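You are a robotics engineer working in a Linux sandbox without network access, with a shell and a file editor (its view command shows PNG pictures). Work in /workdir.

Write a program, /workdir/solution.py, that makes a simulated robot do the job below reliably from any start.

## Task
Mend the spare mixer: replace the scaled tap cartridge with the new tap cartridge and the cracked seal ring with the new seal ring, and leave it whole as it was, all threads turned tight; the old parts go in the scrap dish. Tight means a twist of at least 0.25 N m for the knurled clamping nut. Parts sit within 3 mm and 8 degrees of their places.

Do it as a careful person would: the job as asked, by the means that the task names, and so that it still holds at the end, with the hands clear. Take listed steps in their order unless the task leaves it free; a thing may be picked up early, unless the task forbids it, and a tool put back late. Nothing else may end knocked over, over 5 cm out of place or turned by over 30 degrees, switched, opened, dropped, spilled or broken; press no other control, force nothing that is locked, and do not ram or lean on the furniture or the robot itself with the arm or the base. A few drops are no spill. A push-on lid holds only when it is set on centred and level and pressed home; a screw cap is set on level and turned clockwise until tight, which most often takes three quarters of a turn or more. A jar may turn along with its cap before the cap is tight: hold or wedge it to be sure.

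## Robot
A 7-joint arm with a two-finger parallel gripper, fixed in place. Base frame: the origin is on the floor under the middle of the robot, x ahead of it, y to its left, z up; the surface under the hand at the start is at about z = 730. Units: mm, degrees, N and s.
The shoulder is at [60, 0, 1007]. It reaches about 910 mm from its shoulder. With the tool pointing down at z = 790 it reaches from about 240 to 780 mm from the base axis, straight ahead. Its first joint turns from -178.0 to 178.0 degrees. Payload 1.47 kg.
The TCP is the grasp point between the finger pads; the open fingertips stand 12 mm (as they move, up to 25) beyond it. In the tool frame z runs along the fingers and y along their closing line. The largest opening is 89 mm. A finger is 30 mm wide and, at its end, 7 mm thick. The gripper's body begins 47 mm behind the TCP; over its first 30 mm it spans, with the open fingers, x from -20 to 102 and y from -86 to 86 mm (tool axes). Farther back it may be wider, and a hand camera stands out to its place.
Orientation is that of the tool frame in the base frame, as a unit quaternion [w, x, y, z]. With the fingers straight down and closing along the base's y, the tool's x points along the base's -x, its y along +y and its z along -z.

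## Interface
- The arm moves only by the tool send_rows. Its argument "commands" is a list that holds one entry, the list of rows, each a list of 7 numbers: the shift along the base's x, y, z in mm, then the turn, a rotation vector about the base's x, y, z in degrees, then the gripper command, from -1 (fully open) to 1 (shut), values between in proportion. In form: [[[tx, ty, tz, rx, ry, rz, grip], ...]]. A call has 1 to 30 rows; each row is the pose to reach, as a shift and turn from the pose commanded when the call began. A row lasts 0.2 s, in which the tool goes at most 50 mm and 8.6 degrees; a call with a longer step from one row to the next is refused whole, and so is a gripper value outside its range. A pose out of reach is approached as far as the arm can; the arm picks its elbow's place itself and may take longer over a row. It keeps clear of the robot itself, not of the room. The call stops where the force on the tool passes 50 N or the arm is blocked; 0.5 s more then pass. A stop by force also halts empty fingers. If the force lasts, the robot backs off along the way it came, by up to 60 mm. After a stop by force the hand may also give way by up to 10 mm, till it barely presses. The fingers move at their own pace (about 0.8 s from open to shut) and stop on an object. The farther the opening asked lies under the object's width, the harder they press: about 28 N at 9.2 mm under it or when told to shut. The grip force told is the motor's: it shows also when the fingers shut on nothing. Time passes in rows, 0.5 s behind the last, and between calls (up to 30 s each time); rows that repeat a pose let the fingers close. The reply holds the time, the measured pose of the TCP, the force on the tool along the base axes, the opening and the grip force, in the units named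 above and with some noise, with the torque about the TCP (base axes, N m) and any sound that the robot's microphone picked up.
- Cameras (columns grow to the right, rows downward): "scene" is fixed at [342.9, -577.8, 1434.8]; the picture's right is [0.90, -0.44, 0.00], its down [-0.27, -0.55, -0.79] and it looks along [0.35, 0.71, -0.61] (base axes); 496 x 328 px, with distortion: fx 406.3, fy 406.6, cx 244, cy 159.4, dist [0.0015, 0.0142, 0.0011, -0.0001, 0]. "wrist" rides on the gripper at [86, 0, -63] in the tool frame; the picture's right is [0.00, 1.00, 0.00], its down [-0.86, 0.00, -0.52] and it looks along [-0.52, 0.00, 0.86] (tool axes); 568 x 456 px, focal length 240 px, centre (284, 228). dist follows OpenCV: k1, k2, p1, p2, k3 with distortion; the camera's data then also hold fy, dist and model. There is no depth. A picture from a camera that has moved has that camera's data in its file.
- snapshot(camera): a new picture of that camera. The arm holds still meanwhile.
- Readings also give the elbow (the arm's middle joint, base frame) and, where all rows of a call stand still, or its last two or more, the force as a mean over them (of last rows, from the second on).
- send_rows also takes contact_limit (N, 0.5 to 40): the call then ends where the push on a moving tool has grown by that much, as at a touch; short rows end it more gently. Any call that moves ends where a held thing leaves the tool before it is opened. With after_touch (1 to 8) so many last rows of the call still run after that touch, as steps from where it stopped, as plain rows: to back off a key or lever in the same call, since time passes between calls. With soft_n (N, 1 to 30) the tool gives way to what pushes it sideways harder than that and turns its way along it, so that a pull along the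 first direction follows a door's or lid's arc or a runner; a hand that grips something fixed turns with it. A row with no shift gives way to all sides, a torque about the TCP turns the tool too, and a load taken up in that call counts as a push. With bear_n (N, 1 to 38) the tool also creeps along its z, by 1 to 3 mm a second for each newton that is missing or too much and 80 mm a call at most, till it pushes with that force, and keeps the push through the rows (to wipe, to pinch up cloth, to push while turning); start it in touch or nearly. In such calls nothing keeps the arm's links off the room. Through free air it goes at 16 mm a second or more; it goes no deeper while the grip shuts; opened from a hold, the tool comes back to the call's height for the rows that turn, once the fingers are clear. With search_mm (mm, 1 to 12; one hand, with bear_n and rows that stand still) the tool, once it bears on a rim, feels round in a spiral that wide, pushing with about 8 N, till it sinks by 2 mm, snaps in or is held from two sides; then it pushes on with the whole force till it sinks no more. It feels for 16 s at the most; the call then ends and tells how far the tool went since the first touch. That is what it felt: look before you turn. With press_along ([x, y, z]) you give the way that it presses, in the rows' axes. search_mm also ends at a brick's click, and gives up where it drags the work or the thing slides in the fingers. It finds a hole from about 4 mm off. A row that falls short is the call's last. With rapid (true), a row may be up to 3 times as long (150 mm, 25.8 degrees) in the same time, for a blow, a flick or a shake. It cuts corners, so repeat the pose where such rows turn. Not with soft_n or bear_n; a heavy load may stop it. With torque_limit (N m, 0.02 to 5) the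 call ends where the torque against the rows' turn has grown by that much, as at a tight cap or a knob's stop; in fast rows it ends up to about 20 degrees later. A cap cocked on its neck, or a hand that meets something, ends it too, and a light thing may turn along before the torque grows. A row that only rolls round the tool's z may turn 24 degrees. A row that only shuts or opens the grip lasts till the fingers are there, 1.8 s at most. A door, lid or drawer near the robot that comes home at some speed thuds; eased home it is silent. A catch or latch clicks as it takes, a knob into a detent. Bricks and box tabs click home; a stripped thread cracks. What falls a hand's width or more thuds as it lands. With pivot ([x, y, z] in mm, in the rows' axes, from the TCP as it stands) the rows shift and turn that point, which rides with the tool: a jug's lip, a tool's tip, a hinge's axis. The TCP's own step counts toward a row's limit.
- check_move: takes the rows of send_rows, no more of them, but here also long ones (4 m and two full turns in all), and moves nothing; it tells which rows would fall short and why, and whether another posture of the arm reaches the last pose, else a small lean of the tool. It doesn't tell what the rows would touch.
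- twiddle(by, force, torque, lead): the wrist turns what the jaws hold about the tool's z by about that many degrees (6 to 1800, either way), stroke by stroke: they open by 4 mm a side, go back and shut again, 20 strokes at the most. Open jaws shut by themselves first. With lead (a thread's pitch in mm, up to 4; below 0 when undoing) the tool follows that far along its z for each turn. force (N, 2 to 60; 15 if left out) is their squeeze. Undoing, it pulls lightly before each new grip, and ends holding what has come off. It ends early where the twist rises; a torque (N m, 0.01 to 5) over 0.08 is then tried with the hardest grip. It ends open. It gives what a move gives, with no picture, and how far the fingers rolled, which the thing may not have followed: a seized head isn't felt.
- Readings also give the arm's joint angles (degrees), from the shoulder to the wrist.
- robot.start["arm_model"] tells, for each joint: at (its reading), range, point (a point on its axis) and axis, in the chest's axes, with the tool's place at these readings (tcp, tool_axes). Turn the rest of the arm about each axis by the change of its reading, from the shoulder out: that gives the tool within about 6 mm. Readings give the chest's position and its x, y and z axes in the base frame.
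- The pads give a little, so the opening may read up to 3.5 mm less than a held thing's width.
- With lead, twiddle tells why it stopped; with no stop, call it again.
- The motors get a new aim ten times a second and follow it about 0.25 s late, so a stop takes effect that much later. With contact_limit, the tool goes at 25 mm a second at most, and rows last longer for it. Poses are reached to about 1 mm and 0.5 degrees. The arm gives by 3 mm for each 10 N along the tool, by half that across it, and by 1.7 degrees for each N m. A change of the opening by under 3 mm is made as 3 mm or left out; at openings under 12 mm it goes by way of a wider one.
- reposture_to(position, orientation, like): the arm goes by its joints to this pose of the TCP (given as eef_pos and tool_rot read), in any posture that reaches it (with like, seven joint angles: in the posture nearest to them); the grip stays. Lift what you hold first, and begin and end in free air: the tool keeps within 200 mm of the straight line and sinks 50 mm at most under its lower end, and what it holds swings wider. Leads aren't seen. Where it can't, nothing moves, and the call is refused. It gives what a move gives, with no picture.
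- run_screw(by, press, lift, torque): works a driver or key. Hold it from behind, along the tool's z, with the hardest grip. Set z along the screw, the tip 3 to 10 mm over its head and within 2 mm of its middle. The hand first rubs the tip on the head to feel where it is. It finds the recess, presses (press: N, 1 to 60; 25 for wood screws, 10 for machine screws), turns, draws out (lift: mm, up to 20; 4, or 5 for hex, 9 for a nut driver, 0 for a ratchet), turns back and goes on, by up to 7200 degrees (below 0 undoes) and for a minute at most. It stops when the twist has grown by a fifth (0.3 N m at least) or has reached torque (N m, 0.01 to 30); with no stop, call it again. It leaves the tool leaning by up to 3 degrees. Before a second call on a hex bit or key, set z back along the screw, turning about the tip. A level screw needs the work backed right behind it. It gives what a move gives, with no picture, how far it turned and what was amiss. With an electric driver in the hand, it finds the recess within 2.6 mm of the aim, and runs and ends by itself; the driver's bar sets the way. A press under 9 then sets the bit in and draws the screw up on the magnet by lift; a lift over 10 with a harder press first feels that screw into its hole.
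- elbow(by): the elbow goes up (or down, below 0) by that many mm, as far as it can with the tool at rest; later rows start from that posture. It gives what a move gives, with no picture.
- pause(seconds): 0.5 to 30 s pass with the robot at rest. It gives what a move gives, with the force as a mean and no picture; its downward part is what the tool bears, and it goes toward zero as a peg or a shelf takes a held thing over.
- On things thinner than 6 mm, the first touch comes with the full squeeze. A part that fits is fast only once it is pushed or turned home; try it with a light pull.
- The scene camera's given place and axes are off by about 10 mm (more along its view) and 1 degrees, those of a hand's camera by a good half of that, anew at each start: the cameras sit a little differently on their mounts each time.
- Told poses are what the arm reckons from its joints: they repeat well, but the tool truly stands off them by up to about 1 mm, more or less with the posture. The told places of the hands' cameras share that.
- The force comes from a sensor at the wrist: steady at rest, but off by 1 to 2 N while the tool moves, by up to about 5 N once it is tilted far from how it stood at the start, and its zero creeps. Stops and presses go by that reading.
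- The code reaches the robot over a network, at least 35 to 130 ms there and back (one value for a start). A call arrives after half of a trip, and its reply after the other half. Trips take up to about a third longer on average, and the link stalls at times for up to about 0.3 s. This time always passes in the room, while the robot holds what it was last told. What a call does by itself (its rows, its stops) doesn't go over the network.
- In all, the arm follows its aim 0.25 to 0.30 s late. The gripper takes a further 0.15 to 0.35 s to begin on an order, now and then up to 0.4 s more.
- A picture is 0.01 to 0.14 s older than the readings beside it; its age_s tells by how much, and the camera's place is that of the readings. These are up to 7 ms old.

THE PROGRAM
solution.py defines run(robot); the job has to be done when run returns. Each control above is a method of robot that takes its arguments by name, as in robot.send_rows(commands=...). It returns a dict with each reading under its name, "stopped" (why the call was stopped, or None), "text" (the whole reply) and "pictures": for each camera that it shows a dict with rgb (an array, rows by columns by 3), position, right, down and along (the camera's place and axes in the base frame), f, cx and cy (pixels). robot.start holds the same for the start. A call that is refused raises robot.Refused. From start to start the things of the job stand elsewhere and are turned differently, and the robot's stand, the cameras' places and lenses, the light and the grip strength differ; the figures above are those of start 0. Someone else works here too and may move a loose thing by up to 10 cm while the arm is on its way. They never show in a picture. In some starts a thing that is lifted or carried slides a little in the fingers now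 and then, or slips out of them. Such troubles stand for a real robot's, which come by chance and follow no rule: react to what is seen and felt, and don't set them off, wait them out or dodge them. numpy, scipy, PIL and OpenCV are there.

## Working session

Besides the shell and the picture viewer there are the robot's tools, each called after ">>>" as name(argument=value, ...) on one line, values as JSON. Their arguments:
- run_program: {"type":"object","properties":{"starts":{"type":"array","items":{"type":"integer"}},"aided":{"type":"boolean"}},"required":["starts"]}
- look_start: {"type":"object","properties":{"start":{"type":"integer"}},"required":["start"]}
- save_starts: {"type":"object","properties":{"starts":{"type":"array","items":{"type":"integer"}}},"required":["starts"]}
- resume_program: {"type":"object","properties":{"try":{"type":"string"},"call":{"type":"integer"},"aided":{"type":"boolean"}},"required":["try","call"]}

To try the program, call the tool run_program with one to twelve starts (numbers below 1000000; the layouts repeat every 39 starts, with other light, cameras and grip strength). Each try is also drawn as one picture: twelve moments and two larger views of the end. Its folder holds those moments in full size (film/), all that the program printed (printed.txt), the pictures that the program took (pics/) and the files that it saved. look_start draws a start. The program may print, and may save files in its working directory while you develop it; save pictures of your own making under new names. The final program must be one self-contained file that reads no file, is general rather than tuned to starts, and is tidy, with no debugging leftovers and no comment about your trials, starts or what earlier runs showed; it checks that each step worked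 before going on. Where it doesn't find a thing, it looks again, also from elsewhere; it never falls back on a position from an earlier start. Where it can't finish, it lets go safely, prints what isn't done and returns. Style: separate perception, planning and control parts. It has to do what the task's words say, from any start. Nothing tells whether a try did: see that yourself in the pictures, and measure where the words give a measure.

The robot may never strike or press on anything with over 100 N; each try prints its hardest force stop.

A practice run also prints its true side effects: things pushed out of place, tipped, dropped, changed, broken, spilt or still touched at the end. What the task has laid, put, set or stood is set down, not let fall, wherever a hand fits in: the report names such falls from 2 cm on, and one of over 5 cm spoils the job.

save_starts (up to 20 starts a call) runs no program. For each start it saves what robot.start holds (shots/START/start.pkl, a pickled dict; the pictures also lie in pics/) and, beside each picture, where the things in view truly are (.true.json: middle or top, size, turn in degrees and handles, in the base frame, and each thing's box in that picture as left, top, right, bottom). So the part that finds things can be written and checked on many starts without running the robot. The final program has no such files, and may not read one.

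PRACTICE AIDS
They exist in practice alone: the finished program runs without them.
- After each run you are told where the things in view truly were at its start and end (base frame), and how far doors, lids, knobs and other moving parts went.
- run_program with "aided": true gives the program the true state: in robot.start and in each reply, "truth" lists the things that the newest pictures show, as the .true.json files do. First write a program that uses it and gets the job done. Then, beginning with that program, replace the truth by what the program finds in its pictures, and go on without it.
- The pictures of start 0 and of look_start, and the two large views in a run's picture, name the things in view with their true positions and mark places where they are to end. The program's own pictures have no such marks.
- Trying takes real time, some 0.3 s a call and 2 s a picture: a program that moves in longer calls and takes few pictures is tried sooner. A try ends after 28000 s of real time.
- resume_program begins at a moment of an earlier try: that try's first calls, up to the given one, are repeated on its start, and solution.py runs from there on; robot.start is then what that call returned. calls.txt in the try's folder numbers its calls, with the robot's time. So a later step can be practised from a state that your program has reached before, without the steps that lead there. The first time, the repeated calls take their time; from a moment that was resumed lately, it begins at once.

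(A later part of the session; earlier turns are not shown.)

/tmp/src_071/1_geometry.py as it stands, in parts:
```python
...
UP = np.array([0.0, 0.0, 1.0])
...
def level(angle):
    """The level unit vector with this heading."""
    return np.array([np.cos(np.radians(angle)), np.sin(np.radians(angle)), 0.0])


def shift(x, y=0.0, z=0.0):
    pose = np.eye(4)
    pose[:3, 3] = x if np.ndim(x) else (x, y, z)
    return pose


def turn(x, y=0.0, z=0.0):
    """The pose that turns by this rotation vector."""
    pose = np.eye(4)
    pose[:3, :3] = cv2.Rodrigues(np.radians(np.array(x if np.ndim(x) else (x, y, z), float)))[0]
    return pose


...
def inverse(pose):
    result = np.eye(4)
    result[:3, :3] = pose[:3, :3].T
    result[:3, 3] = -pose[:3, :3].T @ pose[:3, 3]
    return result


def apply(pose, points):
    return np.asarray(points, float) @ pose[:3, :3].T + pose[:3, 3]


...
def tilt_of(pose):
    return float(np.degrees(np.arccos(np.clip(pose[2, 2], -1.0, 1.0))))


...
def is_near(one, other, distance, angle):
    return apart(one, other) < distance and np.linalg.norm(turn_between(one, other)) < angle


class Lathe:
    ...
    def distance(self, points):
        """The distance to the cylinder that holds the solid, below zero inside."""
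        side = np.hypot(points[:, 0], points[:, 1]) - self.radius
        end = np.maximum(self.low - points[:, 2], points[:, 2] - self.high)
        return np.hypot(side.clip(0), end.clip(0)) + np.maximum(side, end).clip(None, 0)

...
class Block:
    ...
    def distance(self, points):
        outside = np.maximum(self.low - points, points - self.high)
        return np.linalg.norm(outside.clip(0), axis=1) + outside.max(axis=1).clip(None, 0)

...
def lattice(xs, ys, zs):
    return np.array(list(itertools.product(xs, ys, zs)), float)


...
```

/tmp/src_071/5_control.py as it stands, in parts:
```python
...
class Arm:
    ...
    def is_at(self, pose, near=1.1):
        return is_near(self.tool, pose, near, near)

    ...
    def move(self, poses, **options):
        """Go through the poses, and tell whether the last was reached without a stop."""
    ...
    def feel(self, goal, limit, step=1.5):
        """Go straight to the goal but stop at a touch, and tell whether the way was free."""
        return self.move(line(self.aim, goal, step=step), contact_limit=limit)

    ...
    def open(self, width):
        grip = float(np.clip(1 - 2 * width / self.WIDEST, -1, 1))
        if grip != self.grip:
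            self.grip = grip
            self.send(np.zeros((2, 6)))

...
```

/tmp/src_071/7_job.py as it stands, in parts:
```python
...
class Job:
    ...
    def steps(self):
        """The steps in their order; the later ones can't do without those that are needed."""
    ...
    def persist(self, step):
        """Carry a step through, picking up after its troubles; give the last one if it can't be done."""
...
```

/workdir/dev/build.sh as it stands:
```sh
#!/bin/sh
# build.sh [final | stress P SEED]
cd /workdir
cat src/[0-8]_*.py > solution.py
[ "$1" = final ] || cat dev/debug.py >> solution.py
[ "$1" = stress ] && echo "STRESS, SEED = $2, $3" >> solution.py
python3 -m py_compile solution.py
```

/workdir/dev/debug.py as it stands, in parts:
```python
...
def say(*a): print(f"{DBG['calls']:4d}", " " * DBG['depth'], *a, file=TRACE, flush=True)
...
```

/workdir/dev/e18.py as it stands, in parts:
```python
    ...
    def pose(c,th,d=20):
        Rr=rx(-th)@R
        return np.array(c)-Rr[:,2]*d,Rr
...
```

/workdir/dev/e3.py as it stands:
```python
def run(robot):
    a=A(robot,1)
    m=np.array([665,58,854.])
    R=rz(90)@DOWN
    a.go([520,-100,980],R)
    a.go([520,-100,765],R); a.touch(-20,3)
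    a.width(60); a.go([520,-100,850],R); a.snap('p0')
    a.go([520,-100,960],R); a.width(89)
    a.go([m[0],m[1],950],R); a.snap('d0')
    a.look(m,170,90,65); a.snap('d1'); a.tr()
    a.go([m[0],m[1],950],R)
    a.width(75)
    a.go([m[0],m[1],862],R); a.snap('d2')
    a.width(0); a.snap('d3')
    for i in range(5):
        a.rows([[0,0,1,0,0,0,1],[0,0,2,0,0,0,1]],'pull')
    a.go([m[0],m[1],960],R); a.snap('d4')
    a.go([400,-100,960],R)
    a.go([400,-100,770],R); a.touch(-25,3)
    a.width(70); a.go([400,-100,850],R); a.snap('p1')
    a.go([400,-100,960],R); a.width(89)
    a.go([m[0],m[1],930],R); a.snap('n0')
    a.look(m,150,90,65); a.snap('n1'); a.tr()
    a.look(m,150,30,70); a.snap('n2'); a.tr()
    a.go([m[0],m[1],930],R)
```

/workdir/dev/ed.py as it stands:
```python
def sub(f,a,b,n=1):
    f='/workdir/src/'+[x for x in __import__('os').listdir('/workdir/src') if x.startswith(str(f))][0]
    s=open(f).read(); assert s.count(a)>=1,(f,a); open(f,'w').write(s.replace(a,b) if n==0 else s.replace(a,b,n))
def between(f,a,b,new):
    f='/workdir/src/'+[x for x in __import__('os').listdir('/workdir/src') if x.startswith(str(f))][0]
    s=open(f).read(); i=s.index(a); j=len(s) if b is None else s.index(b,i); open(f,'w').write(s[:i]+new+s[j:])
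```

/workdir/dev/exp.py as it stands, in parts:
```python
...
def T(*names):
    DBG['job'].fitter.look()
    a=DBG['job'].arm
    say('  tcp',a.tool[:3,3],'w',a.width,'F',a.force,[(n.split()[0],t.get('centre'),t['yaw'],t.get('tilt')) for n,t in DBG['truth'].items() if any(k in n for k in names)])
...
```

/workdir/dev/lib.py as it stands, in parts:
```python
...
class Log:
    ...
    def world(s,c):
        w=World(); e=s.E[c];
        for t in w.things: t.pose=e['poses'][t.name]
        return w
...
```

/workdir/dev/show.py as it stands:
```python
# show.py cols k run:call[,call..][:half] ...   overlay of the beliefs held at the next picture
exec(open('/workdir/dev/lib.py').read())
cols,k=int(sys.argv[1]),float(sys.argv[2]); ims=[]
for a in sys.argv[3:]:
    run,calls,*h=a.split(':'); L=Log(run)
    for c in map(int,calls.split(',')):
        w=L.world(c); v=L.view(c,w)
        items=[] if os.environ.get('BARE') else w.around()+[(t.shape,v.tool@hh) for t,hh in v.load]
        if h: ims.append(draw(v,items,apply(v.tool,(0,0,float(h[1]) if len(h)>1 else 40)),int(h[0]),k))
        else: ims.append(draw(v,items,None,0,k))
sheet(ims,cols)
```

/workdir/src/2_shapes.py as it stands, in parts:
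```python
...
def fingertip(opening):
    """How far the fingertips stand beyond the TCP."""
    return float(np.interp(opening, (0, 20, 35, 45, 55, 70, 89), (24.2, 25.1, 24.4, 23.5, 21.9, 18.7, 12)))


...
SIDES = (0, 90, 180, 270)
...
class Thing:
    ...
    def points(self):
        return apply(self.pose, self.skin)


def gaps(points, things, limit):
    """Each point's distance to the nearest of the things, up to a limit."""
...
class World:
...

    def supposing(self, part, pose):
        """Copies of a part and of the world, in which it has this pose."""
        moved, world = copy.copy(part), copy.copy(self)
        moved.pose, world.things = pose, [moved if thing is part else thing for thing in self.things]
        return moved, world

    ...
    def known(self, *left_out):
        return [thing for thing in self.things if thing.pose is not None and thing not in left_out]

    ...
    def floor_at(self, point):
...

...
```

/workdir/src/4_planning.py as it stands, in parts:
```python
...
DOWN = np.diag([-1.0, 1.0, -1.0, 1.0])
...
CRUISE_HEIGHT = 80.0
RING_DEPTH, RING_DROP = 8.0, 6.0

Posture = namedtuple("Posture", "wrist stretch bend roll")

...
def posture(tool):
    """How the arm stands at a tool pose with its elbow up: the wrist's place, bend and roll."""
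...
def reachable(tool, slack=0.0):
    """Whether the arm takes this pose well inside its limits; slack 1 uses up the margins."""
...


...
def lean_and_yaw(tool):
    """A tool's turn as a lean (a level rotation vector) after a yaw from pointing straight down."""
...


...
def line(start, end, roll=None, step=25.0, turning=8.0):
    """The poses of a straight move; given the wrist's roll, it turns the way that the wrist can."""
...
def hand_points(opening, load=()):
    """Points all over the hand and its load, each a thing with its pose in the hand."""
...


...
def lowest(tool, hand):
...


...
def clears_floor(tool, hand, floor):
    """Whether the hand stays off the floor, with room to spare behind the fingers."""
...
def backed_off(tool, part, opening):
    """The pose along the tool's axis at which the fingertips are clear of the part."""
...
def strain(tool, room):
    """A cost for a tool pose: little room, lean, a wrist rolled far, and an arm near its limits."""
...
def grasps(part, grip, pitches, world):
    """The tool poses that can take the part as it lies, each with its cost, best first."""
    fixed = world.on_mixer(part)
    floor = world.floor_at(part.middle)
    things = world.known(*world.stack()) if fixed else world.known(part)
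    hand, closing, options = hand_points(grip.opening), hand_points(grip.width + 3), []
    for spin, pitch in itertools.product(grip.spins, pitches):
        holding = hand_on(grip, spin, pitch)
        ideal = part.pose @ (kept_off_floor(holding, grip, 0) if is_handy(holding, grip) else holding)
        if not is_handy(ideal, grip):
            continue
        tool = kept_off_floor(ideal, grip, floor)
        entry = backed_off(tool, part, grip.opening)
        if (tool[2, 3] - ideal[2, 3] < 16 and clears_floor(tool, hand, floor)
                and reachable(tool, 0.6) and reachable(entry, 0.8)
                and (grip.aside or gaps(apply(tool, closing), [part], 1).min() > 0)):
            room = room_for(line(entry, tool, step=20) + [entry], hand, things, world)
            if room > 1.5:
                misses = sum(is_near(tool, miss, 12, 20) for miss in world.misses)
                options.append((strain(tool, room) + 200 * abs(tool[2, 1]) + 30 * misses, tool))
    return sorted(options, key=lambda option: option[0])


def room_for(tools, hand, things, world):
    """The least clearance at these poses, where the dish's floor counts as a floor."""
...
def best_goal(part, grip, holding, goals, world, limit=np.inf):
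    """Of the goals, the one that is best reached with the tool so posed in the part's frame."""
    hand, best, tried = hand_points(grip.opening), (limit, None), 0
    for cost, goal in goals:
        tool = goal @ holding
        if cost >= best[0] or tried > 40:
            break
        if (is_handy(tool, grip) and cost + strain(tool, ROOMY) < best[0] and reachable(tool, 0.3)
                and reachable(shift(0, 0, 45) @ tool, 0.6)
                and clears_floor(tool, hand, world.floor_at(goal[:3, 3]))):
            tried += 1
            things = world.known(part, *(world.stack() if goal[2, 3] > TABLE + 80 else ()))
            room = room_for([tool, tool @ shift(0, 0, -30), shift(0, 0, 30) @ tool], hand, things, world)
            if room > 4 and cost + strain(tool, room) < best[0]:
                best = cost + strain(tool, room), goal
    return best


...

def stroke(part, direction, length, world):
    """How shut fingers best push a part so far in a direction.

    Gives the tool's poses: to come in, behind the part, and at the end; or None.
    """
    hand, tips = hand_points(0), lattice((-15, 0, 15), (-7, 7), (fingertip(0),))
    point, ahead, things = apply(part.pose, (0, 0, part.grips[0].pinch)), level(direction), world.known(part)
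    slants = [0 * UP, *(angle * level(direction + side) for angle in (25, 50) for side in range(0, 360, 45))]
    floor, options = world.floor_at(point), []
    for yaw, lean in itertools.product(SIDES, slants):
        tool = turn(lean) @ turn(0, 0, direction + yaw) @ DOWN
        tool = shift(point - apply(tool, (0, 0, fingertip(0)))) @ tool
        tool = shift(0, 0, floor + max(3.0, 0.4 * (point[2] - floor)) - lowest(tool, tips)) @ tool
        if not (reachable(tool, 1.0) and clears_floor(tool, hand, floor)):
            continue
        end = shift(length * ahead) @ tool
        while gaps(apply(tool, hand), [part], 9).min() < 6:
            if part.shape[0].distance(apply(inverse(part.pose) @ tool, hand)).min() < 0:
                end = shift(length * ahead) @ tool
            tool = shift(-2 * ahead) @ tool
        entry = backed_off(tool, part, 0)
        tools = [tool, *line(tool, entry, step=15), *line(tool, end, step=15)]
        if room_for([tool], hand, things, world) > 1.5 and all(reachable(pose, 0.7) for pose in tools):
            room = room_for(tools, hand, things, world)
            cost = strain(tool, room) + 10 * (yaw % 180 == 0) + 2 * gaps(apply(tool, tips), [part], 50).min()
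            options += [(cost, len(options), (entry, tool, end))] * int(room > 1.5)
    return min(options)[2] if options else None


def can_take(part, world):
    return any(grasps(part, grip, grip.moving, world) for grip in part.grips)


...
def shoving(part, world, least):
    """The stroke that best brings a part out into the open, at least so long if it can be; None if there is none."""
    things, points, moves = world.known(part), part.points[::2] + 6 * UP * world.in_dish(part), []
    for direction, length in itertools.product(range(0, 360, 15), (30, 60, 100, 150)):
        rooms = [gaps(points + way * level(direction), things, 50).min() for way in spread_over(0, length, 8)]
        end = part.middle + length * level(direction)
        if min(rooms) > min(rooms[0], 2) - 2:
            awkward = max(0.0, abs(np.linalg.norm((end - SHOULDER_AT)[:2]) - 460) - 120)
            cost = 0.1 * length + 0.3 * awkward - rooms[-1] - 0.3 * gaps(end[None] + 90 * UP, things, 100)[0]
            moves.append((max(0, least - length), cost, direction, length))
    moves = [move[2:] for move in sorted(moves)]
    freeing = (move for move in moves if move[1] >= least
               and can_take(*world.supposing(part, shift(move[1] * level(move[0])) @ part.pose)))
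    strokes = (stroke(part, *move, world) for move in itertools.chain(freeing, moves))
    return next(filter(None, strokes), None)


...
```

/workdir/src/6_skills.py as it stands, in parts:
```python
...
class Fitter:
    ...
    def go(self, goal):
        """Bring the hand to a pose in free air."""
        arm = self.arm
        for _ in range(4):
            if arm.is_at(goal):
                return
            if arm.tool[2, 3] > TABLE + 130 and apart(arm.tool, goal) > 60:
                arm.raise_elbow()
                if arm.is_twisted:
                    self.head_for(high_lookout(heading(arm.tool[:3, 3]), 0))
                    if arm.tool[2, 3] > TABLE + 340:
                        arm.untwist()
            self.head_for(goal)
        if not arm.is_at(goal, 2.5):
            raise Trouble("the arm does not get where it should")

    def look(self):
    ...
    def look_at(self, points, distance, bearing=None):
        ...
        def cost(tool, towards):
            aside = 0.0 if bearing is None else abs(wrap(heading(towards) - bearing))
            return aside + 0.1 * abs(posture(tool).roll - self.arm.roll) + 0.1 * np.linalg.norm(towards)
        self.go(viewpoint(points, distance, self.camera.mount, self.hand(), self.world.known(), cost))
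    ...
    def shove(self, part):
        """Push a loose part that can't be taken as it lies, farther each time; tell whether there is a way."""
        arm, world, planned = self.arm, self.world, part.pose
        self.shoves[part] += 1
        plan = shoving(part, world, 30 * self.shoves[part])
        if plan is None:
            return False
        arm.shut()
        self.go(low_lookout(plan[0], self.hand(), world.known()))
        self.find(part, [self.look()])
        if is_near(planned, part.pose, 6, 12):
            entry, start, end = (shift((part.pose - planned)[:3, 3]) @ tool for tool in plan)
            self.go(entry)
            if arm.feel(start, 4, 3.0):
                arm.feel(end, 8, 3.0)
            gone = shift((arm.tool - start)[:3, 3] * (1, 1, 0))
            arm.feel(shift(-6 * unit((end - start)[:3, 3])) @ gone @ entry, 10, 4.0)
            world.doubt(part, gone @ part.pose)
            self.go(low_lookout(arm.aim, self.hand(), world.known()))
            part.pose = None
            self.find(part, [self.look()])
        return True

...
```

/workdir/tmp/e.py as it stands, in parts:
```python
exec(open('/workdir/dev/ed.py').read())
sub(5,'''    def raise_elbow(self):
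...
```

```bash
cd /workdir; awk -v a=155 -v b=175 '$1>=a && $1<=b' runs/071_start118/trace.txt | sed -E 's/ +/ /g' | cut -c1-170; a=$(grep -E "^ *2(4[0-9]|5[0-9]) +(locate|confirmed)" runs/071_start118/trace.txt | awk '{print $1}' | tr '\n' ' '); b=$(grep -E "^ *2(6[0-9]|7[0-9]) +(locate|confirmed)" runs/071_start116/trace.txt | awk '{print $1}'| tr '\n' ' '); echo $a; echo $b;  python3 dev/show.py 2 1.2 071_start118:$(echo $a | awk '{print $NF}') 071_start116:$(echo $b | awk '{print $2}')
```

```text
 155 * send_rows {'contact_limit': 3} [392.3 58.9 783. ] F [ 0.3 0.1 -0.9] w 34.8 j 5 5 9 stopped in row 13: touch
 158 locate scaled cartridge [158] 0.45 [390.1 58.5 764. ] yaw -90 tilt 0 | err [ 0.1 0.5 -0. ] truth yaw -90 tilt 0 0.3s
 158 scrap_old_parts
 158 scrap cracked ring
 158 take cracked ring
 158 transfer w 5.6 lean 18 roll -0 9.1s
 161 locate cracked ring [161] 0.46 [464.4 208.4 733. ] yaw -107 tilt 0 | err [-1.6 0.4 -1. ] truth yaw -62 tilt 0 0.1s
 161 grasp cracked ring
 163 * send_rows {'contact_limit': 5} [472.6 190.3 761.7] F [-0.2 0.7 1. ] w 21.5 j 14 11 5 stopped in row 9: touch
 164 TROUBLE Trouble the fingers did not get hold of the cracked ring at [479.1 193.2 783.2] w 21.5
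 164 scrap_old_parts
 166 locate cracked ring [166] 0.05/0.41 [468.1 146.9 734. ] yaw -0 tilt 0 | err [0.1 0.9 0. ] truth yaw -61 tilt 0 0.3s
 172 confirmed True 0.44/0.44 [467.9 147. 734. ] yaw -110 tilt 0 | err [-0.1 1. -0. ] truth yaw -61 tilt 0
 172 scrap cracked ring
 172 take cracked ring
 172 transfer w 5.6 lean 18 roll 23 6.2s
 174 locate cracked ring [174] 0.50 [467.6 146.9 734. ] yaw -110 tilt 0 | err [-0.4 0.9 -0. ] truth yaw -61 tilt 0 0.1s
 174 grasp cracked ring
244 247 254 257
265 271 274
```

View /workdir/tmp/m.png

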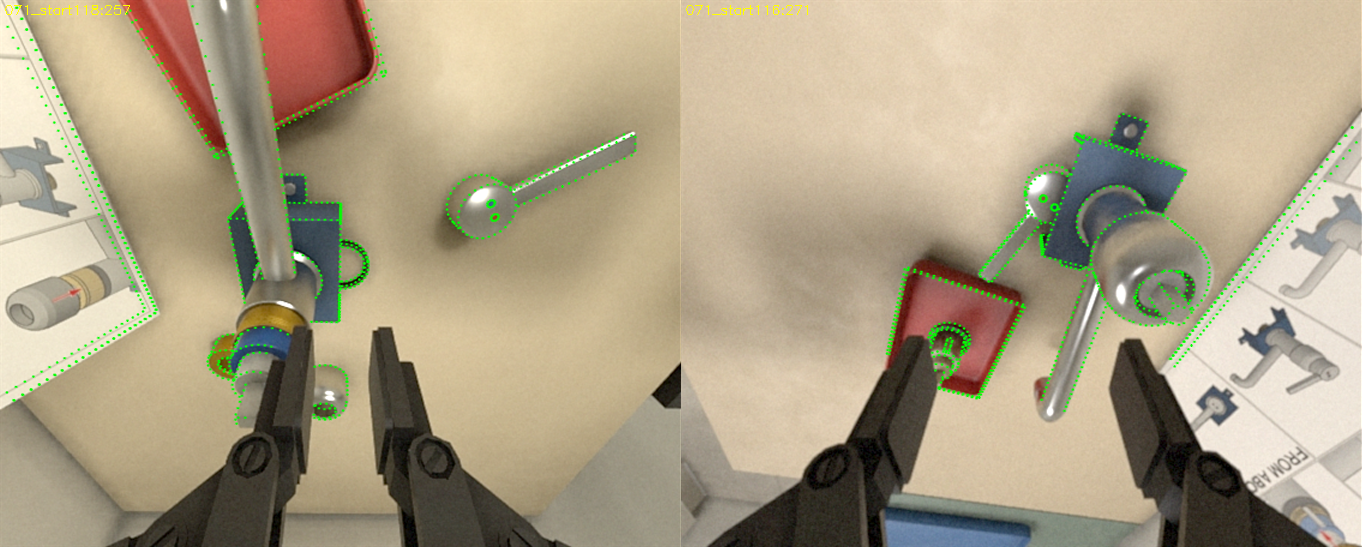

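```bash
cd /workdir; python3 - <<'EOF'
exec(open('dev/ed.py').read())
between(4,'def stroke(','def can_take(','''def from_behind(part, tool, ahead, floor):
    """Where shut fingers that are turned like this begin to push a part, and where they meet its body."""
    hand, point = hand_points(0), apply(part.pose, (0, 0, part.grips[0].pinch))
    tool = shift(point - apply(tool, (0, 0, fingertip(0)))) @ tool
    tool = meeting = shift(0, 0, floor + max(3.0, 0.4 * (point[2] - floor)) - lowest(tool, SHUT_TIPS)) @ tool
    while reachable(meeting, 1.0) and gaps(apply(tool, hand), [part], 9).min() < 6:
        if part.shape[0].distance(apply(inverse(part.pose) @ tool, hand)).min() < 0:
            meeting = tool
        tool = shift(-2 * ahead) @ tool
    return tool, meeting


def from_above(part, tool, ahead, floor):
    """Where shut fingers that are turned like this dip their lowest edge into a part's top, to draw it along."""
    tips, point = apply(tool, SHUT_TIPS), (part.pose @ part.shape[0].middle)[:3] + 8 * ahead
    point[2] = max(floor + 2, part.points[:, 2].max() - 5)
    tool = shift(point - tips[tips[:, 2] < tips[:, 2].min() + 1].mean(axis=0)) @ tool
    return tool, tool


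def stroke(part, direction, length, approach, world):
    """How shut fingers best move a part so far in a direction.

    Gives the tool's poses: to come in, at the part, and at the end; or None.
    """
    hand, ahead, things = hand_points(0), level(direction), world.known(part)
    slants = [0 * UP, *(angle * level(direction + side) for angle in (25, 50) for side in range(0, 360, 45))]
    floor, options = world.floor_at(part.middle), []
    for yaw, lean in itertools.product(SIDES, slants):
        tool, meeting = approach(part, turn(lean) @ turn(0, 0, direction + yaw) @ DOWN, ahead, floor)
        entry, end = backed_off(tool, part, 0), shift(length * ahead) @ meeting
        tools = [tool, *line(tool, entry, step=15), *line(tool, end, step=15)]
        if (clears_floor(tool, hand, floor) and room_for([tool], hand, things, world) > 1.5
                and all(reachable(pose, 0.7) for pose in tools)):
            room = room_for(tools, hand, things, world)
            cost = strain(tool, room) + 10 * (yaw % 180 == 0) + 2 * gaps(apply(tool, SHUT_TIPS), [part], 50).min()
            options += [(cost, len(options), (entry, tool, end))] * int(room > 1.5)
    return min(options)[2] if options else None


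''')
sub(4,'''    freeing = (move for move in moves if move[1] >= least
               and can_take(*world.supposing(part, shift(move[1] * level(move[0])) @ part.pose)))
    strokes = (stroke(part, *move, world) for move in itertools.chain(freeing, moves))
''','''    freeing = (move for move in moves if move[1] >= least
               and can_take(*world.supposing(part, shift(move[1] * level(move[0])) @ part.pose)))
    strokes = itertools.chain((stroke(part, *move, from_behind, world) for move in itertools.chain(freeing, moves)),
                              (stroke(part, *move, from_above, world) for move in moves))
''')
sub(4,"RING_DEPTH, RING_DROP = 8.0, 6.0\n","RING_DEPTH, RING_DROP = 8.0, 6.0\nSHUT_TIPS = lattice((-15, 0, 15), (-7, 7), (fingertip(0),))\n")
sub(6,"if arm.feel(start, 4, 3.0):","if arm.feel(start, 8, 3.0):")
EOF
cat > tmp/t.py <<'EOF'
exec(open('/workdir/dev/lib.py').read())
for run,c,n in (('071_start118',257,'new_ring'),('071_start116',274,'handle')):
    L=Log(run); w=L.world(c); p=getattr(w,n); print(p.middle,tilt_of(p.pose)); t=time.time()
    s=shoving(p,w,30); print(run,time.time()-t)
    if s: print([x[:3,3] for x in s],lean_and_yaw(s[1]), apply(s[1],(0,0,24)))
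EOF
python3 tmp/t.py
```

```text
[572.16  17.84 734.  ] 0.0
071_start118 62.08949327468872
[array([537.38,  36.62, 780.34]), array([554.13,  19.87, 760.47]), array([494.13,  19.87, 760.47])] (array([-35.36, -35.36,   0.  ]), 89.99999999999999) [567.13   6.87 745.05]
[605.01  70.53 743.  ] 0.0
071_start116 31.821325302124023
[array([585.53, 124.29, 797.25]), array([601.36, 108.46, 778.47]), array([451.36, 108.46, 778.47])] (array([-35.36, -35.36,   0.  ]), -90.00000000000001) [614.36  95.46 763.05]
```

```bash
cd /workdir; python3 - <<'EOF'
exec(open('dev/ed.py').read())
between(4,'def from_behind(','def can_take(','''def at_part(tool, part, ahead, on_top, floor):
    """The pose of shut fingers, turned like this tool: low in the part, or with a corner dipped into its top."""
    tips, point = apply(tool, SHUT_TIPS), apply(part.pose, (0, 0, part.grips[0].pinch))
    if on_top:
        point = np.r_[(part.pose @ part.shape[0].middle)[:2] + 8 * ahead[:2], part.points[:, 2].max() - 5]
        return shift(point - tips[tips[:, 2] < tips[:, 2].min() + 1].mean(axis=0)) @ tool
    height = floor + max(3.0, 0.4 * (point[2] - floor))
    return shift(*(point - tips.mean(axis=0))[:2], height - tips[:, 2].min()) @ tool


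def stroke(part, direction, length, on_top, world):
    """How shut fingers best move a part so far in a direction: from behind, or by its top.

    Gives the tool's poses: to come in, at the part, and at the end; or None.
    """
    hand, ahead, things = hand_points(0), level(direction), world.known(part)
    slants = [0 * UP, *(angle * level(direction + side) for angle in (25, 50) for side in range(0, 360, 45))]
    floor, options = world.floor_at(part.middle), []
    for yaw, lean in itertools.product(SIDES, slants):
        tool = at_part(turn(lean) @ turn(0, 0, direction + yaw) @ DOWN, part, ahead, on_top, floor)
        if not (reachable(tool, 1.0) and clears_floor(tool, hand, floor)):
            continue
        end = shift(length * ahead) @ tool
        while not on_top and gaps(apply(tool, hand), [part], 9).min() < 6:
            if part.shape[0].distance(apply(inverse(part.pose) @ tool, hand)).min() < 0:
                end = shift(length * ahead) @ tool
            tool = shift(-2 * ahead) @ tool
        entry = backed_off(tool, part, 0)
        tools = [tool, *line(tool, entry, step=15), *line(tool, end, step=15)]
        if room_for([tool], hand, things, world) > 1.5 and all(reachable(pose, 0.7) for pose in tools):
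            room = room_for(tools, hand, things, world)
            cost = strain(tool, room) + 10 * (yaw % 180 == 0) + 2 * gaps(apply(tool, SHUT_TIPS), [part], 50).min()
            options += [(cost, len(options), (entry, tool, end))] * int(room > 1.5)
    return min(options)[2] if options else None


''')
sub(4,'''    strokes = itertools.chain((stroke(part, *move, from_behind, world) for move in itertools.chain(freeing, moves)),
                              (stroke(part, *move, from_above, world) for move in moves))
''','''    strokes = itertools.chain((stroke(part, *move, False, world) for move in itertools.chain(freeing, moves)),
                              (stroke(part, *move, True, world) for move in moves))
''')
EOF
python3 tmp/t.py
cat > tmp/e2.py <<'EOF'
CAP=150
def exp(job,f,arm,world):
    for t in (world.nut,world.dome,world.handle): pass
    for s in job.steps()[FROM:TO]:
        say('STEP',s.words, job.persist(s))
    T('ring','handle')
EOF
(echo "FROM,TO=7,8"; cat tmp/e2.py) > tmp/e3.py; python3 dev/exp.py 071_start118 257 tmp/e3.py
```

```text
[572.16  17.84 734.  ] 0.0
071_start118 35.21294403076172
[array([537.38,  36.62, 780.34]), array([554.13,  19.87, 760.47]), array([494.13,  19.87, 760.47])] (array([-35.36, -35.36,   0.  ]), 89.99999999999999) [567.13   6.87 745.05]
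[605.01  70.53 743.  ] 0.0
071_start116 20.412412643432617
[array([585.53, 124.29, 797.25]), array([601.36, 108.46, 778.47]), array([451.36, 108.46, 778.47])] (array([-35.36, -35.36,   0.  ]), -90.00000000000001) [614.36  95.46 763.05]
```

>>> resume_program(try="071_start118", call=257, aided=true)

```text
start 118: the program ran to its end; ended at 856 s after 33 calls; force stops 0; side effects: none; picture: runs/073_start118/film.png
truly, at the start (base frame, mm): new tap cartridge middle [714.0, 239.0, 764.0], turned -175.0 degrees; new seal ring middle [506.0, 96.0, 734.0], turned 70.0 degrees; dome cover middle [615.0, 8.0, 854.0], turned -90.0 degrees; tap handle middle [615.0, -31.0, 889.0], turned -90.0 degrees; scrap dish top [632.0, -182.0, 734.0], turned -67.0 degrees
truly, at the end (base frame, mm): new tap cartridge middle [614.0, 8.0, 856.0], turned -90.0 degrees; new seal ring middle [572.0, 17.0, 734.0], turned 7.0 degrees; knurled clamping nut middle [690.0, 132.0, 742.0], turned 116.0 degrees; dome cover middle [590.0, 182.0, 750.0], turned -60.0 degrees; tap handle middle [431.0, -62.0, 743.0], turned -150.0 degrees; scaled tap cartridge middle [628.0, -232.0, 771.0], turned -164.0 degrees; cracked seal ring middle [643.0, -188.0, 738.0], turned -80.0 degrees; scrap dish top [637.0, -175.0, 734.0], turned -66.0 degrees; scrap dish middle [637.0, -175.0, 744.0], turned -66.0 degrees; tap leaflet middle [862.0, -129.0, 863.0], turned -88.0 degrees
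```

```bash
cd /workdir; sed -E 's/ +/ /g' runs/073_start118/trace.txt | cut -c1-170 | head -50
```

```text
 1 fit_ring
 1 take new ring
 1 transfer None 0.2s
 1 shift_aside new ring
 1 take new ring
 1 transfer None 0.4s
 1 shove new ring
 1 shoving (array([554.1, 19.9, 760.5]), array([-60., 0., 0.]), 50) 36.3s
 5 * send_rows {} [536.5 35.7 837. ] F [-2.1 -0.7 0.2] w 0.0 j -22 40 -176 out of reach, approached as far as the arm can: row 6 (row 6: joint 7 at its end (1 is at the s
 7 * send_rows {} [536.5 36.6 834.6] F [-2.1 -0.9 0.3] w 0.0 j -10 29 -176 out of reach, approached as far as the arm can: row 1 (row 1: joint 7 at its end (1 is at the s
 8 * send_rows {} [536.4 36.1 834.4] F [-2.1 -0.8 0.2] w 0.0 j -6 25 -175 out of reach, approached as far as the arm can: row 1 (row 1: joint 7 at its end (1 is at the sh
 8 TROUBLE Trouble the arm does not get where it should at [536.4 36.1 834.4] w 0.0
 8 fit_ring
 8 take new ring
 8 transfer None 0.2s
 8 shift_aside new ring
 8 take new ring
 8 transfer None 0.4s
 8 shove new ring
 8 shoving (array([554.1, 19.9, 760.5]), array([-60., 0., 0.]), 50) 29.1s
 9 * send_rows {} [536.4 36.2 834.4] F [-2.2 -0.9 0.2] w 0.0 j -6 25 -175 out of reach, approached as far as the arm can: row 1 (row 1: joint 7 at its end (1 is at the sh
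 10 * send_rows {} [535.7 37. 833.2] F [-2. -0.8 0.3] w 0.0 j -2 21 -175 out of reach, approached as far as the arm can: row 1 (row 1: joint 7 at its end (1 is at the sho
 11 * send_rows {} [535.8 37. 833.3] F [-2.1 -0.9 0.3] w 0.0 j -2 21 -175 out of reach, approached as far as the arm can: row 1 (row 1: joint 7 at its end (1 is at the sh
 12 * send_rows {} [535.7 37. 833.2] F [-2. -0.9 0.3] w 0.0 j -2 21 -175 out of reach, approached as far as the arm can: row 1 (row 1: joint 7 at its end (1 is at the sho
 12 TROUBLE Trouble the arm does not get where it should at [535.7 37. 833.2] w 0.0
 12 fit_ring
 12 take new ring
 12 transfer None 0.2s
 12 shift_aside new ring
 12 take new ring
 12 transfer None 0.4s
 12 shove new ring
 12 shoving (array([554.1, 19.9, 760.5]), array([-150., 0., 0.]), 50) 21.4s
 13 * send_rows {} [535.7 35.7 833.2] F [-2.2 -1. 0.4] w 0.0 j 2 17 -175 out of reach, approached as far as the arm can: row 1 (row 1: joint 7 at its end (1 is at the sho
 14 * send_rows {} [535.6 36.2 832.9] F [-2.1 -0.9 0.2] w 0.0 j 2 17 -175 out of reach, approached as far as the arm can: row 1 (row 1: joint 7 at its end (1 is at the sh
 15 * send_rows {} [535.6 36.2 832.9] F [-2.1 -0.9 0.3] w 0.0 j 2 17 -175 out of reach, approached as far as the arm can: row 1 (row 1: joint 7 at its end (1 is at the sh
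 16 * send_rows {} [535.6 36.2 832.9] F [-2. -1. 0.2] w 0.0 j 2 17 -175 out of reach, approached as far as the arm can: row 1 (row 1: joint 7 at its end (1 is at the shou
 16 TROUBLE Trouble the arm does not get where it should at [535.6 36.2 832.9] w 0.0
 16 fit_ring
 16 take new ring
 16 transfer None 0.2s
 16 shift_aside new ring
 16 take new ring
 16 transfer None 0.4s
 16 shove new ring
 16 shoving (array([554.1, 19.9, 760.5]), array([-150., 0., 0.]), 50) 15.7s
 17 * send_rows {} [535.6 36.2 832.9] F [-2. -0.9 0.2] w 0.0 j 2 17 -175 out of reach, approached as far as the arm can: row 1 (row 1: joint 7 at its end (1 is at the sho
 18 * send_rows {} [535.5 35.9 832.9] F [-2. -0.9 0.3] w 0.0 j 2 17 -175 out of reach, approached as far as the arm can: row 1 (row 1: joint 7 at its end (1 is at the sho
 19 * send_rows {} [535.6 36.1 832.9] F [-2.2 -0.9 0.4] w 0.0 j 2 17 -175 out of reach, approached as far as the arm can: row 1 (row 1: joint 7 at its end (1 is at the sh
 20 * send_rows {} [535.5 36.1 832.9] F [-2.1 -0.8 0.3] w 0.0 j 2 17 -175 out of reach, approached as far as the arm can: row 1 (row 1: joint 7 at its end (1 is at the sh
```

```bash
cd /workdir; grep -c "does not get where" runs/0[4-7]*/trace.txt | grep -v ":0" | tr '\n' ' '; echo; cat runs/0[5-7]*/trace.txt | grep -o "TROUBLE.* at \[" | sed -E 's/ at \[//' | sort | uniq -c | sort -rn | head -30
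```

```text
runs/052_start33/trace.txt:2 runs/057_start28/trace.txt:4 runs/060_start93/trace.txt:1 runs/073_start118/trace.txt:8 
     89 TROUBLE Lost the part slipped out of the fingers
     25 TROUBLE Trouble the hand can't get at the handle
     14 TROUBLE Trouble the arm does not get where it should
     12 TROUBLE Trouble the handle can't be taken as it should
     11 TROUBLE Trouble the fingers did not get hold of the new ring
     10 TROUBLE Trouble the hand can't get at the new ring
      9 TROUBLE Trouble the new ring is nowhere to be seen
      8 TROUBLE Trouble what the hand holds is stuck
      7 TROUBLE Trouble the hand can't get at the dome cover
      7 TROUBLE NoWay there is no place to look from
      6 TROUBLE Trouble the hand can't get at the clamping nut
      6 TROUBLE Trouble the fingers did not get hold of the dome cover
      3 TROUBLE Trouble the hand met something on its way
      1 TROUBLE Trouble the fingers did not get hold of the handle
      1 TROUBLE Trouble the fingers did not get hold of the cracked ring
      1 TROUBLE Lost there is no place to reach with the dome cover
      1 TROUBLE Lost the fingers are empty
```

```bash
cd /workdir; grep -B3 "does not get where" runs/060_start93/trace.txt runs/052_start33/trace.txt runs/057_start28/trace.txt | sed -E 's/ +/ /g; s/out of reach, approached as far as the arm can/OOR/' | cut -c1-200 | head -16; grep -H "no place to look" runs/0[5-7]*/trace.txt | sed -E 's/ +/ /g' | cut -c1-150;  grep -H "met something" runs/0[5-7]*/trace.txt | sed -E 's/ +/ /g' | cut -c1-150
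```

```text
runs/060_start93/trace.txt- 231 * send_rows {} [638.5 56.9 929.9] F [ 0.3 -0.3 0.7] w 52.8 j 5 -3 9 OOR: row 14 (row 14: the arm is stretched; short by 14.0 mm and 0.0 degrees)
runs/060_start93/trace.txt- 232 * send_rows {} [638.3 57.4 931.1] F [ 0.2 -0.2 1.1] w 52.8 j 5 -1 9 OOR: row 14 (row 14: the arm is stretched; short by 13.0 mm and 0.0 degrees)
runs/060_start93/trace.txt- 233 * send_rows {} [637.9 57.2 930.1] F [ 0.2 -0.4 0.7] w 52.8 j 5 -0 9 OOR: row 14 (row 14: the arm is stretched; short by 13.0 mm and 0.0 degrees)
runs/060_start93/trace.txt: 233 TROUBLE Trouble the arm does not get where it should at [637.9 57.2 930.1] w 52.8
--
runs/052_start33/trace.txt- 44 take_off dome cover
runs/052_start33/trace.txt- 44 grasp dome cover
runs/052_start33/trace.txt- 46 * elbow {'by': 200} [729. -94.3 890.4] F [ 0. -0.2 -0.2] w 71.6 j7 -90 OOR: row 1
runs/052_start33/trace.txt: 50 TROUBLE Trouble the arm does not get where it should at [666.1 54.7 910.4] w 77.5
runs/052_start33/trace.txt- 50 take_off dome cover
runs/052_start33/trace.txt- 50 grasp dome cover
runs/052_start33/trace.txt: 54 TROUBLE Trouble the arm does not get where it should at [665.9 59.8 910.8] w 79.2
--
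runs/057_start28/trace.txt- 481 * send_rows {} [565.5 386.3 909.1] F [ 0.2 -0.3 0. ] w 0.0 j7 103 OOR: row 1 (row 1: joint 1 at its end (1 is at the shoulder); short by 23.0 mm and 2.0 degrees)
runs/057_start28/trace.txt- 482 * send_rows {} [565.5 386.3 909.1] F [ 0.2 -0.2 0.2] w 0.0 j7 103 OOR: row 1 (row 1: joint 1 at its end (1 is at the shoulder); short by 23.0 mm and 2.0 degrees)
runs/057_start28/trace.txt- 483 * send_rows {} [565.5 386.3 909.1] F [ 0.2 -0.4 0. ] w 0.0 j7 103 OOR: row 1 (row 1: joint 1 at its end (1 is at the shoulder); short by 23.0 mm and 2.0 degrees)
runs/051_start79/trace.txt: 283 TROUBLE NoWay there is no place to look from at [591.1 182.5 827.3] w 72.4
runs/051_start79/trace.txt: 284 TROUBLE NoWay there is no place to look from at [591.1 182.5 827.3] w 72.4
runs/051_start79/trace.txt: 285 TROUBLE NoWay there is no place to look from at [591.1 182.5 827.3] w 72.4
runs/051_start79/trace.txt: 286 TROUBLE NoWay there is no place to look from at [591.1 182.5 827.3] w 72.4
runs/051_start79/trace.txt: 287 TROUBLE NoWay there is no place to look from at [591.1 182.5 827.3] w 72.4
runs/051_start79/trace.txt: 288 TROUBLE NoWay there is no place to look from at [591.1 182.5 827.3] w 72.4
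runs/051_start79/trace.txt: 289 TROUBLE NoWay there is no place to look from at [591.1 182.5 827.3] w 72.4
runs/052_start12/trace.txt: 203 TROUBLE Trouble the hand met something on its way at [ 640.6 -132.5 850.9] w 34.8
runs/052_start12/trace.txt: 207 TROUBLE Trouble the hand met something on its way at [ 640.6 -132.6 850.8] w 34.8
runs/052_start33/trace.txt: 55 TROUBLE Trouble the hand met something on its way at [666.9 50.3 913.9] w 74.4
```

```bash
cd /workdir; python3 - <<'EOF'
exec(open('dev/ed.py').read())
sub(2,'''    def supposing(self, part, pose):''','''    def misses_at(self, tool):
        """How often the hand has failed at about this pose."""
        return sum(is_near(tool, miss, 120, 20) for miss in self.misses)

    def supposing(self, part, pose):''')
sub(4,'''                misses = sum(is_near(tool, miss, 12, 20) for miss in world.misses)
                options.append((strain(tool, room) + 200 * abs(tool[2, 1]) + 30 * misses, tool))''',
'''                options.append((strain(tool, room) + 200 * abs(tool[2, 1]) + 30 * world.misses_at(tool), tool))''')
sub(4,'''        if not (reachable(tool, 1.0) and clears_floor(tool, hand, floor)):
            continue
        end = shift''','''        if abs(posture(tool).roll) > 150 or world.misses_at(tool) or not clears_floor(tool, hand, floor):
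            continue
        end = shift''')
sub(4,'''            if room > 4 and cost + strain(tool, room) < best[0]:
                best = cost + strain(tool, room), goal''','''            cost += strain(tool, room) + 30 * world.misses_at(tool)
            if room > 4 and cost < best[0]:
                best = cost, goal''')
sub(6,'''        if not arm.is_at(goal, 2.5):
            raise''','''        if not arm.is_at(goal, 2.5):
            self.world.misses.append(goal)
            raise''')
sub(6,'''            return aside + 0.1 * abs(posture(tool).roll - self.arm.roll) + 0.1 * np.linalg.norm(towards)''',
'''            way = abs(posture(tool).roll - self.arm.roll) + np.linalg.norm(towards)
            return aside + 0.1 * way + 50 * self.world.misses_at(tool)''')
EOF
python3 tmp/t.py; python3 dev/exp.py 071_start118 257 tmp/e3.py
```

```text
[572.16  17.84 734.  ] 0.0
071_start118 34.48459839820862
[605.01  70.53 743.  ] 0.0
071_start116 19.478700876235962
[array([585.53, 124.29, 797.25]), array([601.36, 108.46, 778.47]), array([451.36, 108.46, 778.47])] (array([-35.36, -35.36,   0.  ]), -90.00000000000001) [614.36  95.46 763.05]
```

>>> resume_program(try="071_start118", call=257, aided=true)

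```text
start 118: the program ran to its end; ended at 935 s after 62 calls; force stops 0; side effects: none; picture: runs/074_start118/film.png
truly, at the start (base frame, mm): new tap cartridge middle [714.0, 239.0, 764.0], turned -175.0 degrees; new seal ring middle [506.0, 96.0, 734.0], turned 70.0 degrees; dome cover middle [615.0, 8.0, 854.0], turned -90.0 degrees; tap handle middle [615.0, -31.0, 889.0], turned -90.0 degrees; scrap dish top [632.0, -182.0, 734.0], turned -67.0 degrees
truly, at the end (base frame, mm): new tap cartridge middle [614.0, 8.0, 856.0], turned -90.0 degrees; new seal ring middle [572.0, 17.0, 734.0], turned 7.0 degrees; knurled clamping nut middle [690.0, 132.0, 742.0], turned 116.0 degrees; dome cover middle [590.0, 182.0, 750.0], turned -60.0 degrees; tap handle middle [431.0, -62.0, 743.0], turned -150.0 degrees; scaled tap cartridge middle [628.0, -232.0, 771.0], turned -164.0 degrees; cracked seal ring middle [643.0, -188.0, 738.0], turned -80.0 degrees; scrap dish top [637.0, -175.0, 734.0], turned -66.0 degrees; scrap dish middle [637.0, -175.0, 744.0], turned -66.0 degrees; tap leaflet middle [862.0, -129.0, 863.0], turned -88.0 degrees
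```

```bash
cd /workdir; sed -E 's/ +/ /g' runs/074_start118/trace.txt | cut -c1-170 | head -50
```

```text
 1 fit_ring
 1 take new ring
 1 transfer None 0.1s
 1 shift_aside new ring
 1 take new ring
 1 transfer None 0.3s
 1 shove new ring
 1 shoving None 34.6s
 1 TROUBLE Trouble the hand can't get at the new ring at [573.3 -27.1 907.1] w 22.0
 1 fit_ring
 2 locate new ring [2] 0.43 [572.1 17.4 734. ] yaw -0 tilt 0 | err [ 0.1 0.4 -0. ] truth yaw 7 tilt 180 0.1s
 10 confirmed True 0.54/0.55 [572. 17.8 734. ] yaw -0 tilt 0 | err [-0. 0.8 -0. ] truth yaw 7 tilt 180
 10 take new ring
 10 transfer None 0.1s
 10 shift_aside new ring
 10 take new ring
 10 transfer None 0.4s
 10 shove new ring
 10 shoving None 27.5s
 10 TROUBLE Trouble the hand can't get at the new ring at [574.3 12.1 929.8] w 22.0
 10 fit_ring
 13 locate new ring [13] 0.44 [572.2 17.7 734. ] yaw -0 tilt 0 | err [ 0.2 0.7 -0. ] truth yaw 7 tilt 180 0.1s
 21 confirmed True 0.53/0.54 [572.1 17.7 734. ] yaw -0 tilt 0 | err [0.1 0.7 0. ] truth yaw 7 tilt 180
 21 take new ring
 21 transfer None 0.1s
 21 shift_aside new ring
 21 take new ring
 21 transfer None 0.4s
 21 shove new ring
 21 shoving None 22.7s
 21 TROUBLE Trouble the hand can't get at the new ring at [574. 12.5 929.9] w 22.0
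 21 fit_ring
 24 locate new ring [24] 0.45 [571.8 17.4 734. ] yaw -0 tilt 0 | err [-0.2 0.4 0. ] truth yaw 7 tilt 180 0.1s
 31 confirmed True 0.53/0.53 [572.1 17.8 734. ] yaw -0 tilt 0 | err [0.1 0.8 0. ] truth yaw 7 tilt 180
 31 take new ring
 31 transfer None 0.1s
 31 shift_aside new ring
 31 take new ring
 31 transfer None 0.4s
 31 shove new ring
 31 shoving None 17.3s
 31 TROUBLE Trouble the hand can't get at the new ring at [574. 12.4 929.4] w 22.0
 31 fit_ring
 34 locate new ring [34] 0.45 [571.8 17.9 734. ] yaw -0 tilt 0 | err [-0.2 0.9 0. ] truth yaw 7 tilt 180 0.1s
 41 confirmed True 0.53/0.53 [571.9 17.6 734. ] yaw 0 tilt 0 | err [-0.1 0.6 0. ] truth yaw 7 tilt 180
 41 take new ring
 41 transfer None 0.1s
 41 shift_aside new ring
 41 take new ring
 41 transfer None 0.4s
```

```bash
cd /workdir; python3 - <<'EOF'
exec(open('dev/ed.py').read())
sub(4,'''        point = np.r_[(part.pose @ part.shape[0].middle)[:2] + 8 * ahead[:2], part.points[:, 2].max() - 5]
''','''        point = (part.pose @ part.shape[0].middle)[:3] + 0.55 * part.shape[0].radius * ahead
        point[2] = part.points[:, 2].max() - 5
''')
sub(4,"for yaw, lean in itertools.product(SIDES, slants):","for yaw, lean in itertools.product(range(0, 360, 30 if on_top else 90), slants):")
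EOF
python3 tmp/t.py; python3 dev/exp.py 071_start118 257 tmp/e3.py
```

```text
[572.16  17.84 734.  ] 0.0
071_start118 34.691662311553955
[array([540.07,  53.16, 774.79]), array([545.65,  32.34, 756.71]), array([459.05,  82.34, 756.71])] (array([-48.3 , -12.94,   0.  ]), 30.000000000000004) [550.41  14.58 741.28]
[605.01  70.53 743.  ] 0.0
071_start116 20.300750494003296
[array([598.2 , 147.4 , 792.13]), array([598.2 , 126.64, 774.71]), array([527.49, 197.35, 774.71])] (array([-50.,   0.,   0.]), -165.00000000000003) [598.2  108.25 759.28]
```

>>> resume_program(try="071_start118", call=257, aided=true)

```text
start 118: the program ran to its end; ended at 833 s after 48 calls; force stops 0; side effects: none; picture: runs/075_start118/film.png
truly, at the start (base frame, mm): new tap cartridge middle [714.0, 239.0, 764.0], turned -175.0 degrees; new seal ring middle [506.0, 96.0, 734.0], turned 70.0 degrees; dome cover middle [615.0, 8.0, 854.0], turned -90.0 degrees; tap handle middle [615.0, -31.0, 889.0], turned -90.0 degrees; scrap dish top [632.0, -182.0, 734.0], turned -67.0 degrees
truly, at the end (base frame, mm): new tap cartridge middle [614.0, 7.0, 856.0], turned -89.0 degrees; new seal ring middle [615.0, 8.0, 836.0], turned -93.0 degrees; knurled clamping nut middle [690.0, 132.0, 742.0], turned 116.0 degrees; dome cover middle [590.0, 182.0, 750.0], turned -60.0 degrees; tap handle middle [431.0, -62.0, 743.0], turned -150.0 degrees; scaled tap cartridge middle [628.0, -232.0, 771.0], turned -164.0 degrees; cracked seal ring middle [643.0, -188.0, 738.0], turned -80.0 degrees; scrap dish top [637.0, -175.0, 734.0], turned -66.0 degrees; scrap dish middle [637.0, -175.0, 744.0], turned -66.0 degrees; tap leaflet middle [862.0, -129.0, 863.0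], turned -88.0 degrees
```

```bash
cd /workdir; sed -E 's/ +/ /g' runs/075_start118/trace.txt | cut -c1-170 | head -40
```

```text
 1 fit_ring
 1 take new ring
 1 transfer None 0.1s
 1 shift_aside new ring
 1 take new ring
 1 transfer None 0.4s
 1 shove new ring
 1 shoving (array([545.7, 32.3, 756.7]), array([-86.6, 50. , 0. ]), 50) 33.0s
 5 locate new ring [5] 0.36/0.36 [573.2 17.1 734. ] yaw -3 tilt 0 | err [1.2 0.1 0. ] truth yaw 7 tilt 180 0.4s
 12 locate new ring [12] 0.43 [526.5 46. 734. ] yaw 0 tilt 0 | err [ 1.5 0. -0. ] truth yaw 103 tilt 0 0.3s
 12 take new ring
 12 transfer w 5.6 lean 18 roll 51 0.2s
 16 locate new ring [16] 0.52 [524.8 47.5 734. ] yaw 0 tilt 0 | err [-0.2 1.5 -0. ] truth yaw 103 tilt 0 0.1s
 16 grasp new ring
 19 held w 5.5 [505.2 40.4 759.5] lean 18 j7 52/51
 20 set_on
 23 hold kept 0.35 [621.1 8.3 909.9] yaw -90 tilt 0 | err [ 0.1 0.3 -0.1] truth yaw -90 tilt 0
 23 lower_onto
 25 * send_rows {'contact_limit': 4.0} [642.6 9.9 889.2] F [-0.5 0.8 -0.2] w 5.2 j -1 10 -70 stopped in row 3: touch
 25 lowered True [ 0.2 -0.5 -0.3]
 27 fit_ring
 27 found_on_cartridge new ring new cartridge
 31 ring seated False [('new', array([618., 8., 854.]), 29)]
 31 ring on new ring [29, 31] 0.38 dir 0 exp -3 z 28 [617.9 8.1 853.5] yaw 0 tilt 33 | err [-0.1 0.1 -0.5] truth yaw -92 tilt 29
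 31 lead_down new ring new cartridge
 31 grasp new ring
 35 held w 47.2 [622. 8.4 868.4] lean 17 j7 2/1
 38 lower_onto
 39 * send_rows {'contact_limit': 4.0} [609.6 8.7 855. ] F [ 3.2 -0.7 -2.4] w 47.2 j -4 5 3 stopped in row 19: touch
 40 * send_rows {'bear_n': 5, 'search_mm': 2.5, 'press_along': [0, 0, -1]} [609.8 9.2 850.9] F [ 3. -4.1 3.4] w 47.2 j -4 5 3 the tool went since the first touch: [0.2, 0
 41 * send_rows {'contact_limit': 4.0} [609.8 9.2 851. ] F [ 0.2 -1.1 -0.1] w 47.2 j -3 4 4 stopped in row 3: touch
 41 lowered True [0.4 0.6 0.5]
 43 fit_ring
 43 found_on_cartridge new ring new cartridge
 47 ring seated True [('new', array([615., 8., 836.]), 0)]
 47 STEP fit the new ring None
 48 tcp [614.4 5.9 937.6] w 62.0 F [ 0.2 -0.3 -1. ] [('new', [615.0, 8.0, 836.0], -93.0, 0), ('tap', [431.0, -62.0, 743.0], -150.0, 0), ('cracked', [643.0, -188.0, 738.0]
 48 cpu 39 s, mem 133 MB
```

```bash
cd /workdir; (echo "FROM,TO=10,11"; cat tmp/e2.py) > tmp/e3.py; python3 dev/exp.py 071_start116 274 tmp/e3.py
```

```text
(no output)
```

>>> resume_program(try="071_start116", call=274, aided=true)

```text
start 116: the program ran to its end; ended at 871 s after 26 calls; force stops 0; side effects: none; picture: runs/076_start116/film.png
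truly, at the start (base frame, mm): new tap cartridge middle [619.0, 362.0, 764.0], turned 44.0 degrees; new seal ring middle [779.0, 199.0, 734.0], turned 107.0 degrees; dome cover middle [665.0, 108.0, 854.0], turned -90.0 degrees; tap handle middle [665.0, 69.0, 889.0], turned -90.0 degrees; scrap dish top [561.0, -76.0, 734.0], turned -96.0 degrees
truly, at the end (base frame, mm): dome cover middle [665.0, 108.0, 854.0], turned -89.0 degrees; tap handle middle [665.0, 69.0, 889.0], turned -90.0 degrees; scaled tap cartridge middle [560.0, -90.0, 768.0], turned 172.0 degrees; cracked seal ring middle [560.0, -91.0, 738.0], turned 171.0 degrees; scrap dish top [561.0, -76.0, 734.0], turned -96.0 degrees; tap leaflet middle [924.0, 78.0, 863.0], turned -90.0 degrees; scrap dish middle [561.0, -76.0, 744.0], turned -96.0 degrees
```

```bash
cd /workdir; sed -E 's/ +/ /g' runs/076_start116/trace.txt | cut -c1-170 | head -40; (echo "FROM,TO=7,8"; cat tmp/e2.py) > tmp/e3.py; python3 dev/exp.py 071_start123 202 tmp/e3.py
```

```text
 1 press_on handle
 1 take handle
 1 transfer None 0.1s
 1 shift_aside handle
 1 take handle
 1 transfer None 0.4s
 1 take handle
 1 transfer None 0.4s
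 1 take handle
 1 transfer None 0.4s
 1 take handle
 1 transfer None 0.4s
 1 take handle
 1 transfer None 0.4s
 1 take handle
 1 transfer None 0.4s
 1 take handle
 1 transfer None 0.4s
 1 take handle
 1 transfer None 0.4s
 1 shove handle
 1 shoving (array([598.2, 126.6, 774.7]), array([-70.7, 70.7, 0. ]), 50) 19.4s
 4 locate handle [4] 0.67 [604.3 70.4 743. ] yaw -112 tilt 0 | err [-0.7 0.4 -0. ] truth yaw -112 tilt 0 0.2s
 11 locate handle [11] 0.57/0.27/0.31/0.47 [536.2 137.4 743. ] yaw -112 tilt 0 | err [-0.8 1.4 -0. ] truth yaw -111 tilt 0 3.0s
 11 take handle
 11 transfer w 44 lean 0 roll -18 0.0s
 14 locate handle [14] 0.56 [536.4 137.1 743. ] yaw -111 tilt 0 | err [-0.6 1.1 -0. ] truth yaw -111 tilt 0 0.2s
 14 grasp handle
 17 held w 43.5 [550.4 172.6 757. ] lean 0 j7 -12/-19
 18 set_on
 20 hold kept 0.37 [664.5 69. 919.3] yaw -90 tilt 0 | err [-0.5 1. 0.3] truth yaw -90 tilt 0
 20 lower_onto
 21 * send_rows {'contact_limit': 4.0} [664.4 108.1 904.3] F [-0.2 -0.1 -0.1] w 43.5 j 0 13 -45 stopped in row 22: touch
 21 lowered True [-0.1 0. 1.3]
 22 * send_rows {'contact_limit': 28} [665.4 109.7 894.2] F [-8.8 -0.3 22. ] w 43.5 j 0 13 -45 heard: snap
 25 STEP press the handle on None
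 26 tcp [664.3 107.9 927.5] w 63.6 F [-0.4 0. -0.5] [('new', [665.0, 108.0, 836.0], 93.0, 0), ('tap', [665.0, 69.0, 889.0], -90.0, 0), ('cracked', [560.0, -91.0, 738.0], 
 26 cpu 30 s, mem 127 MB
```

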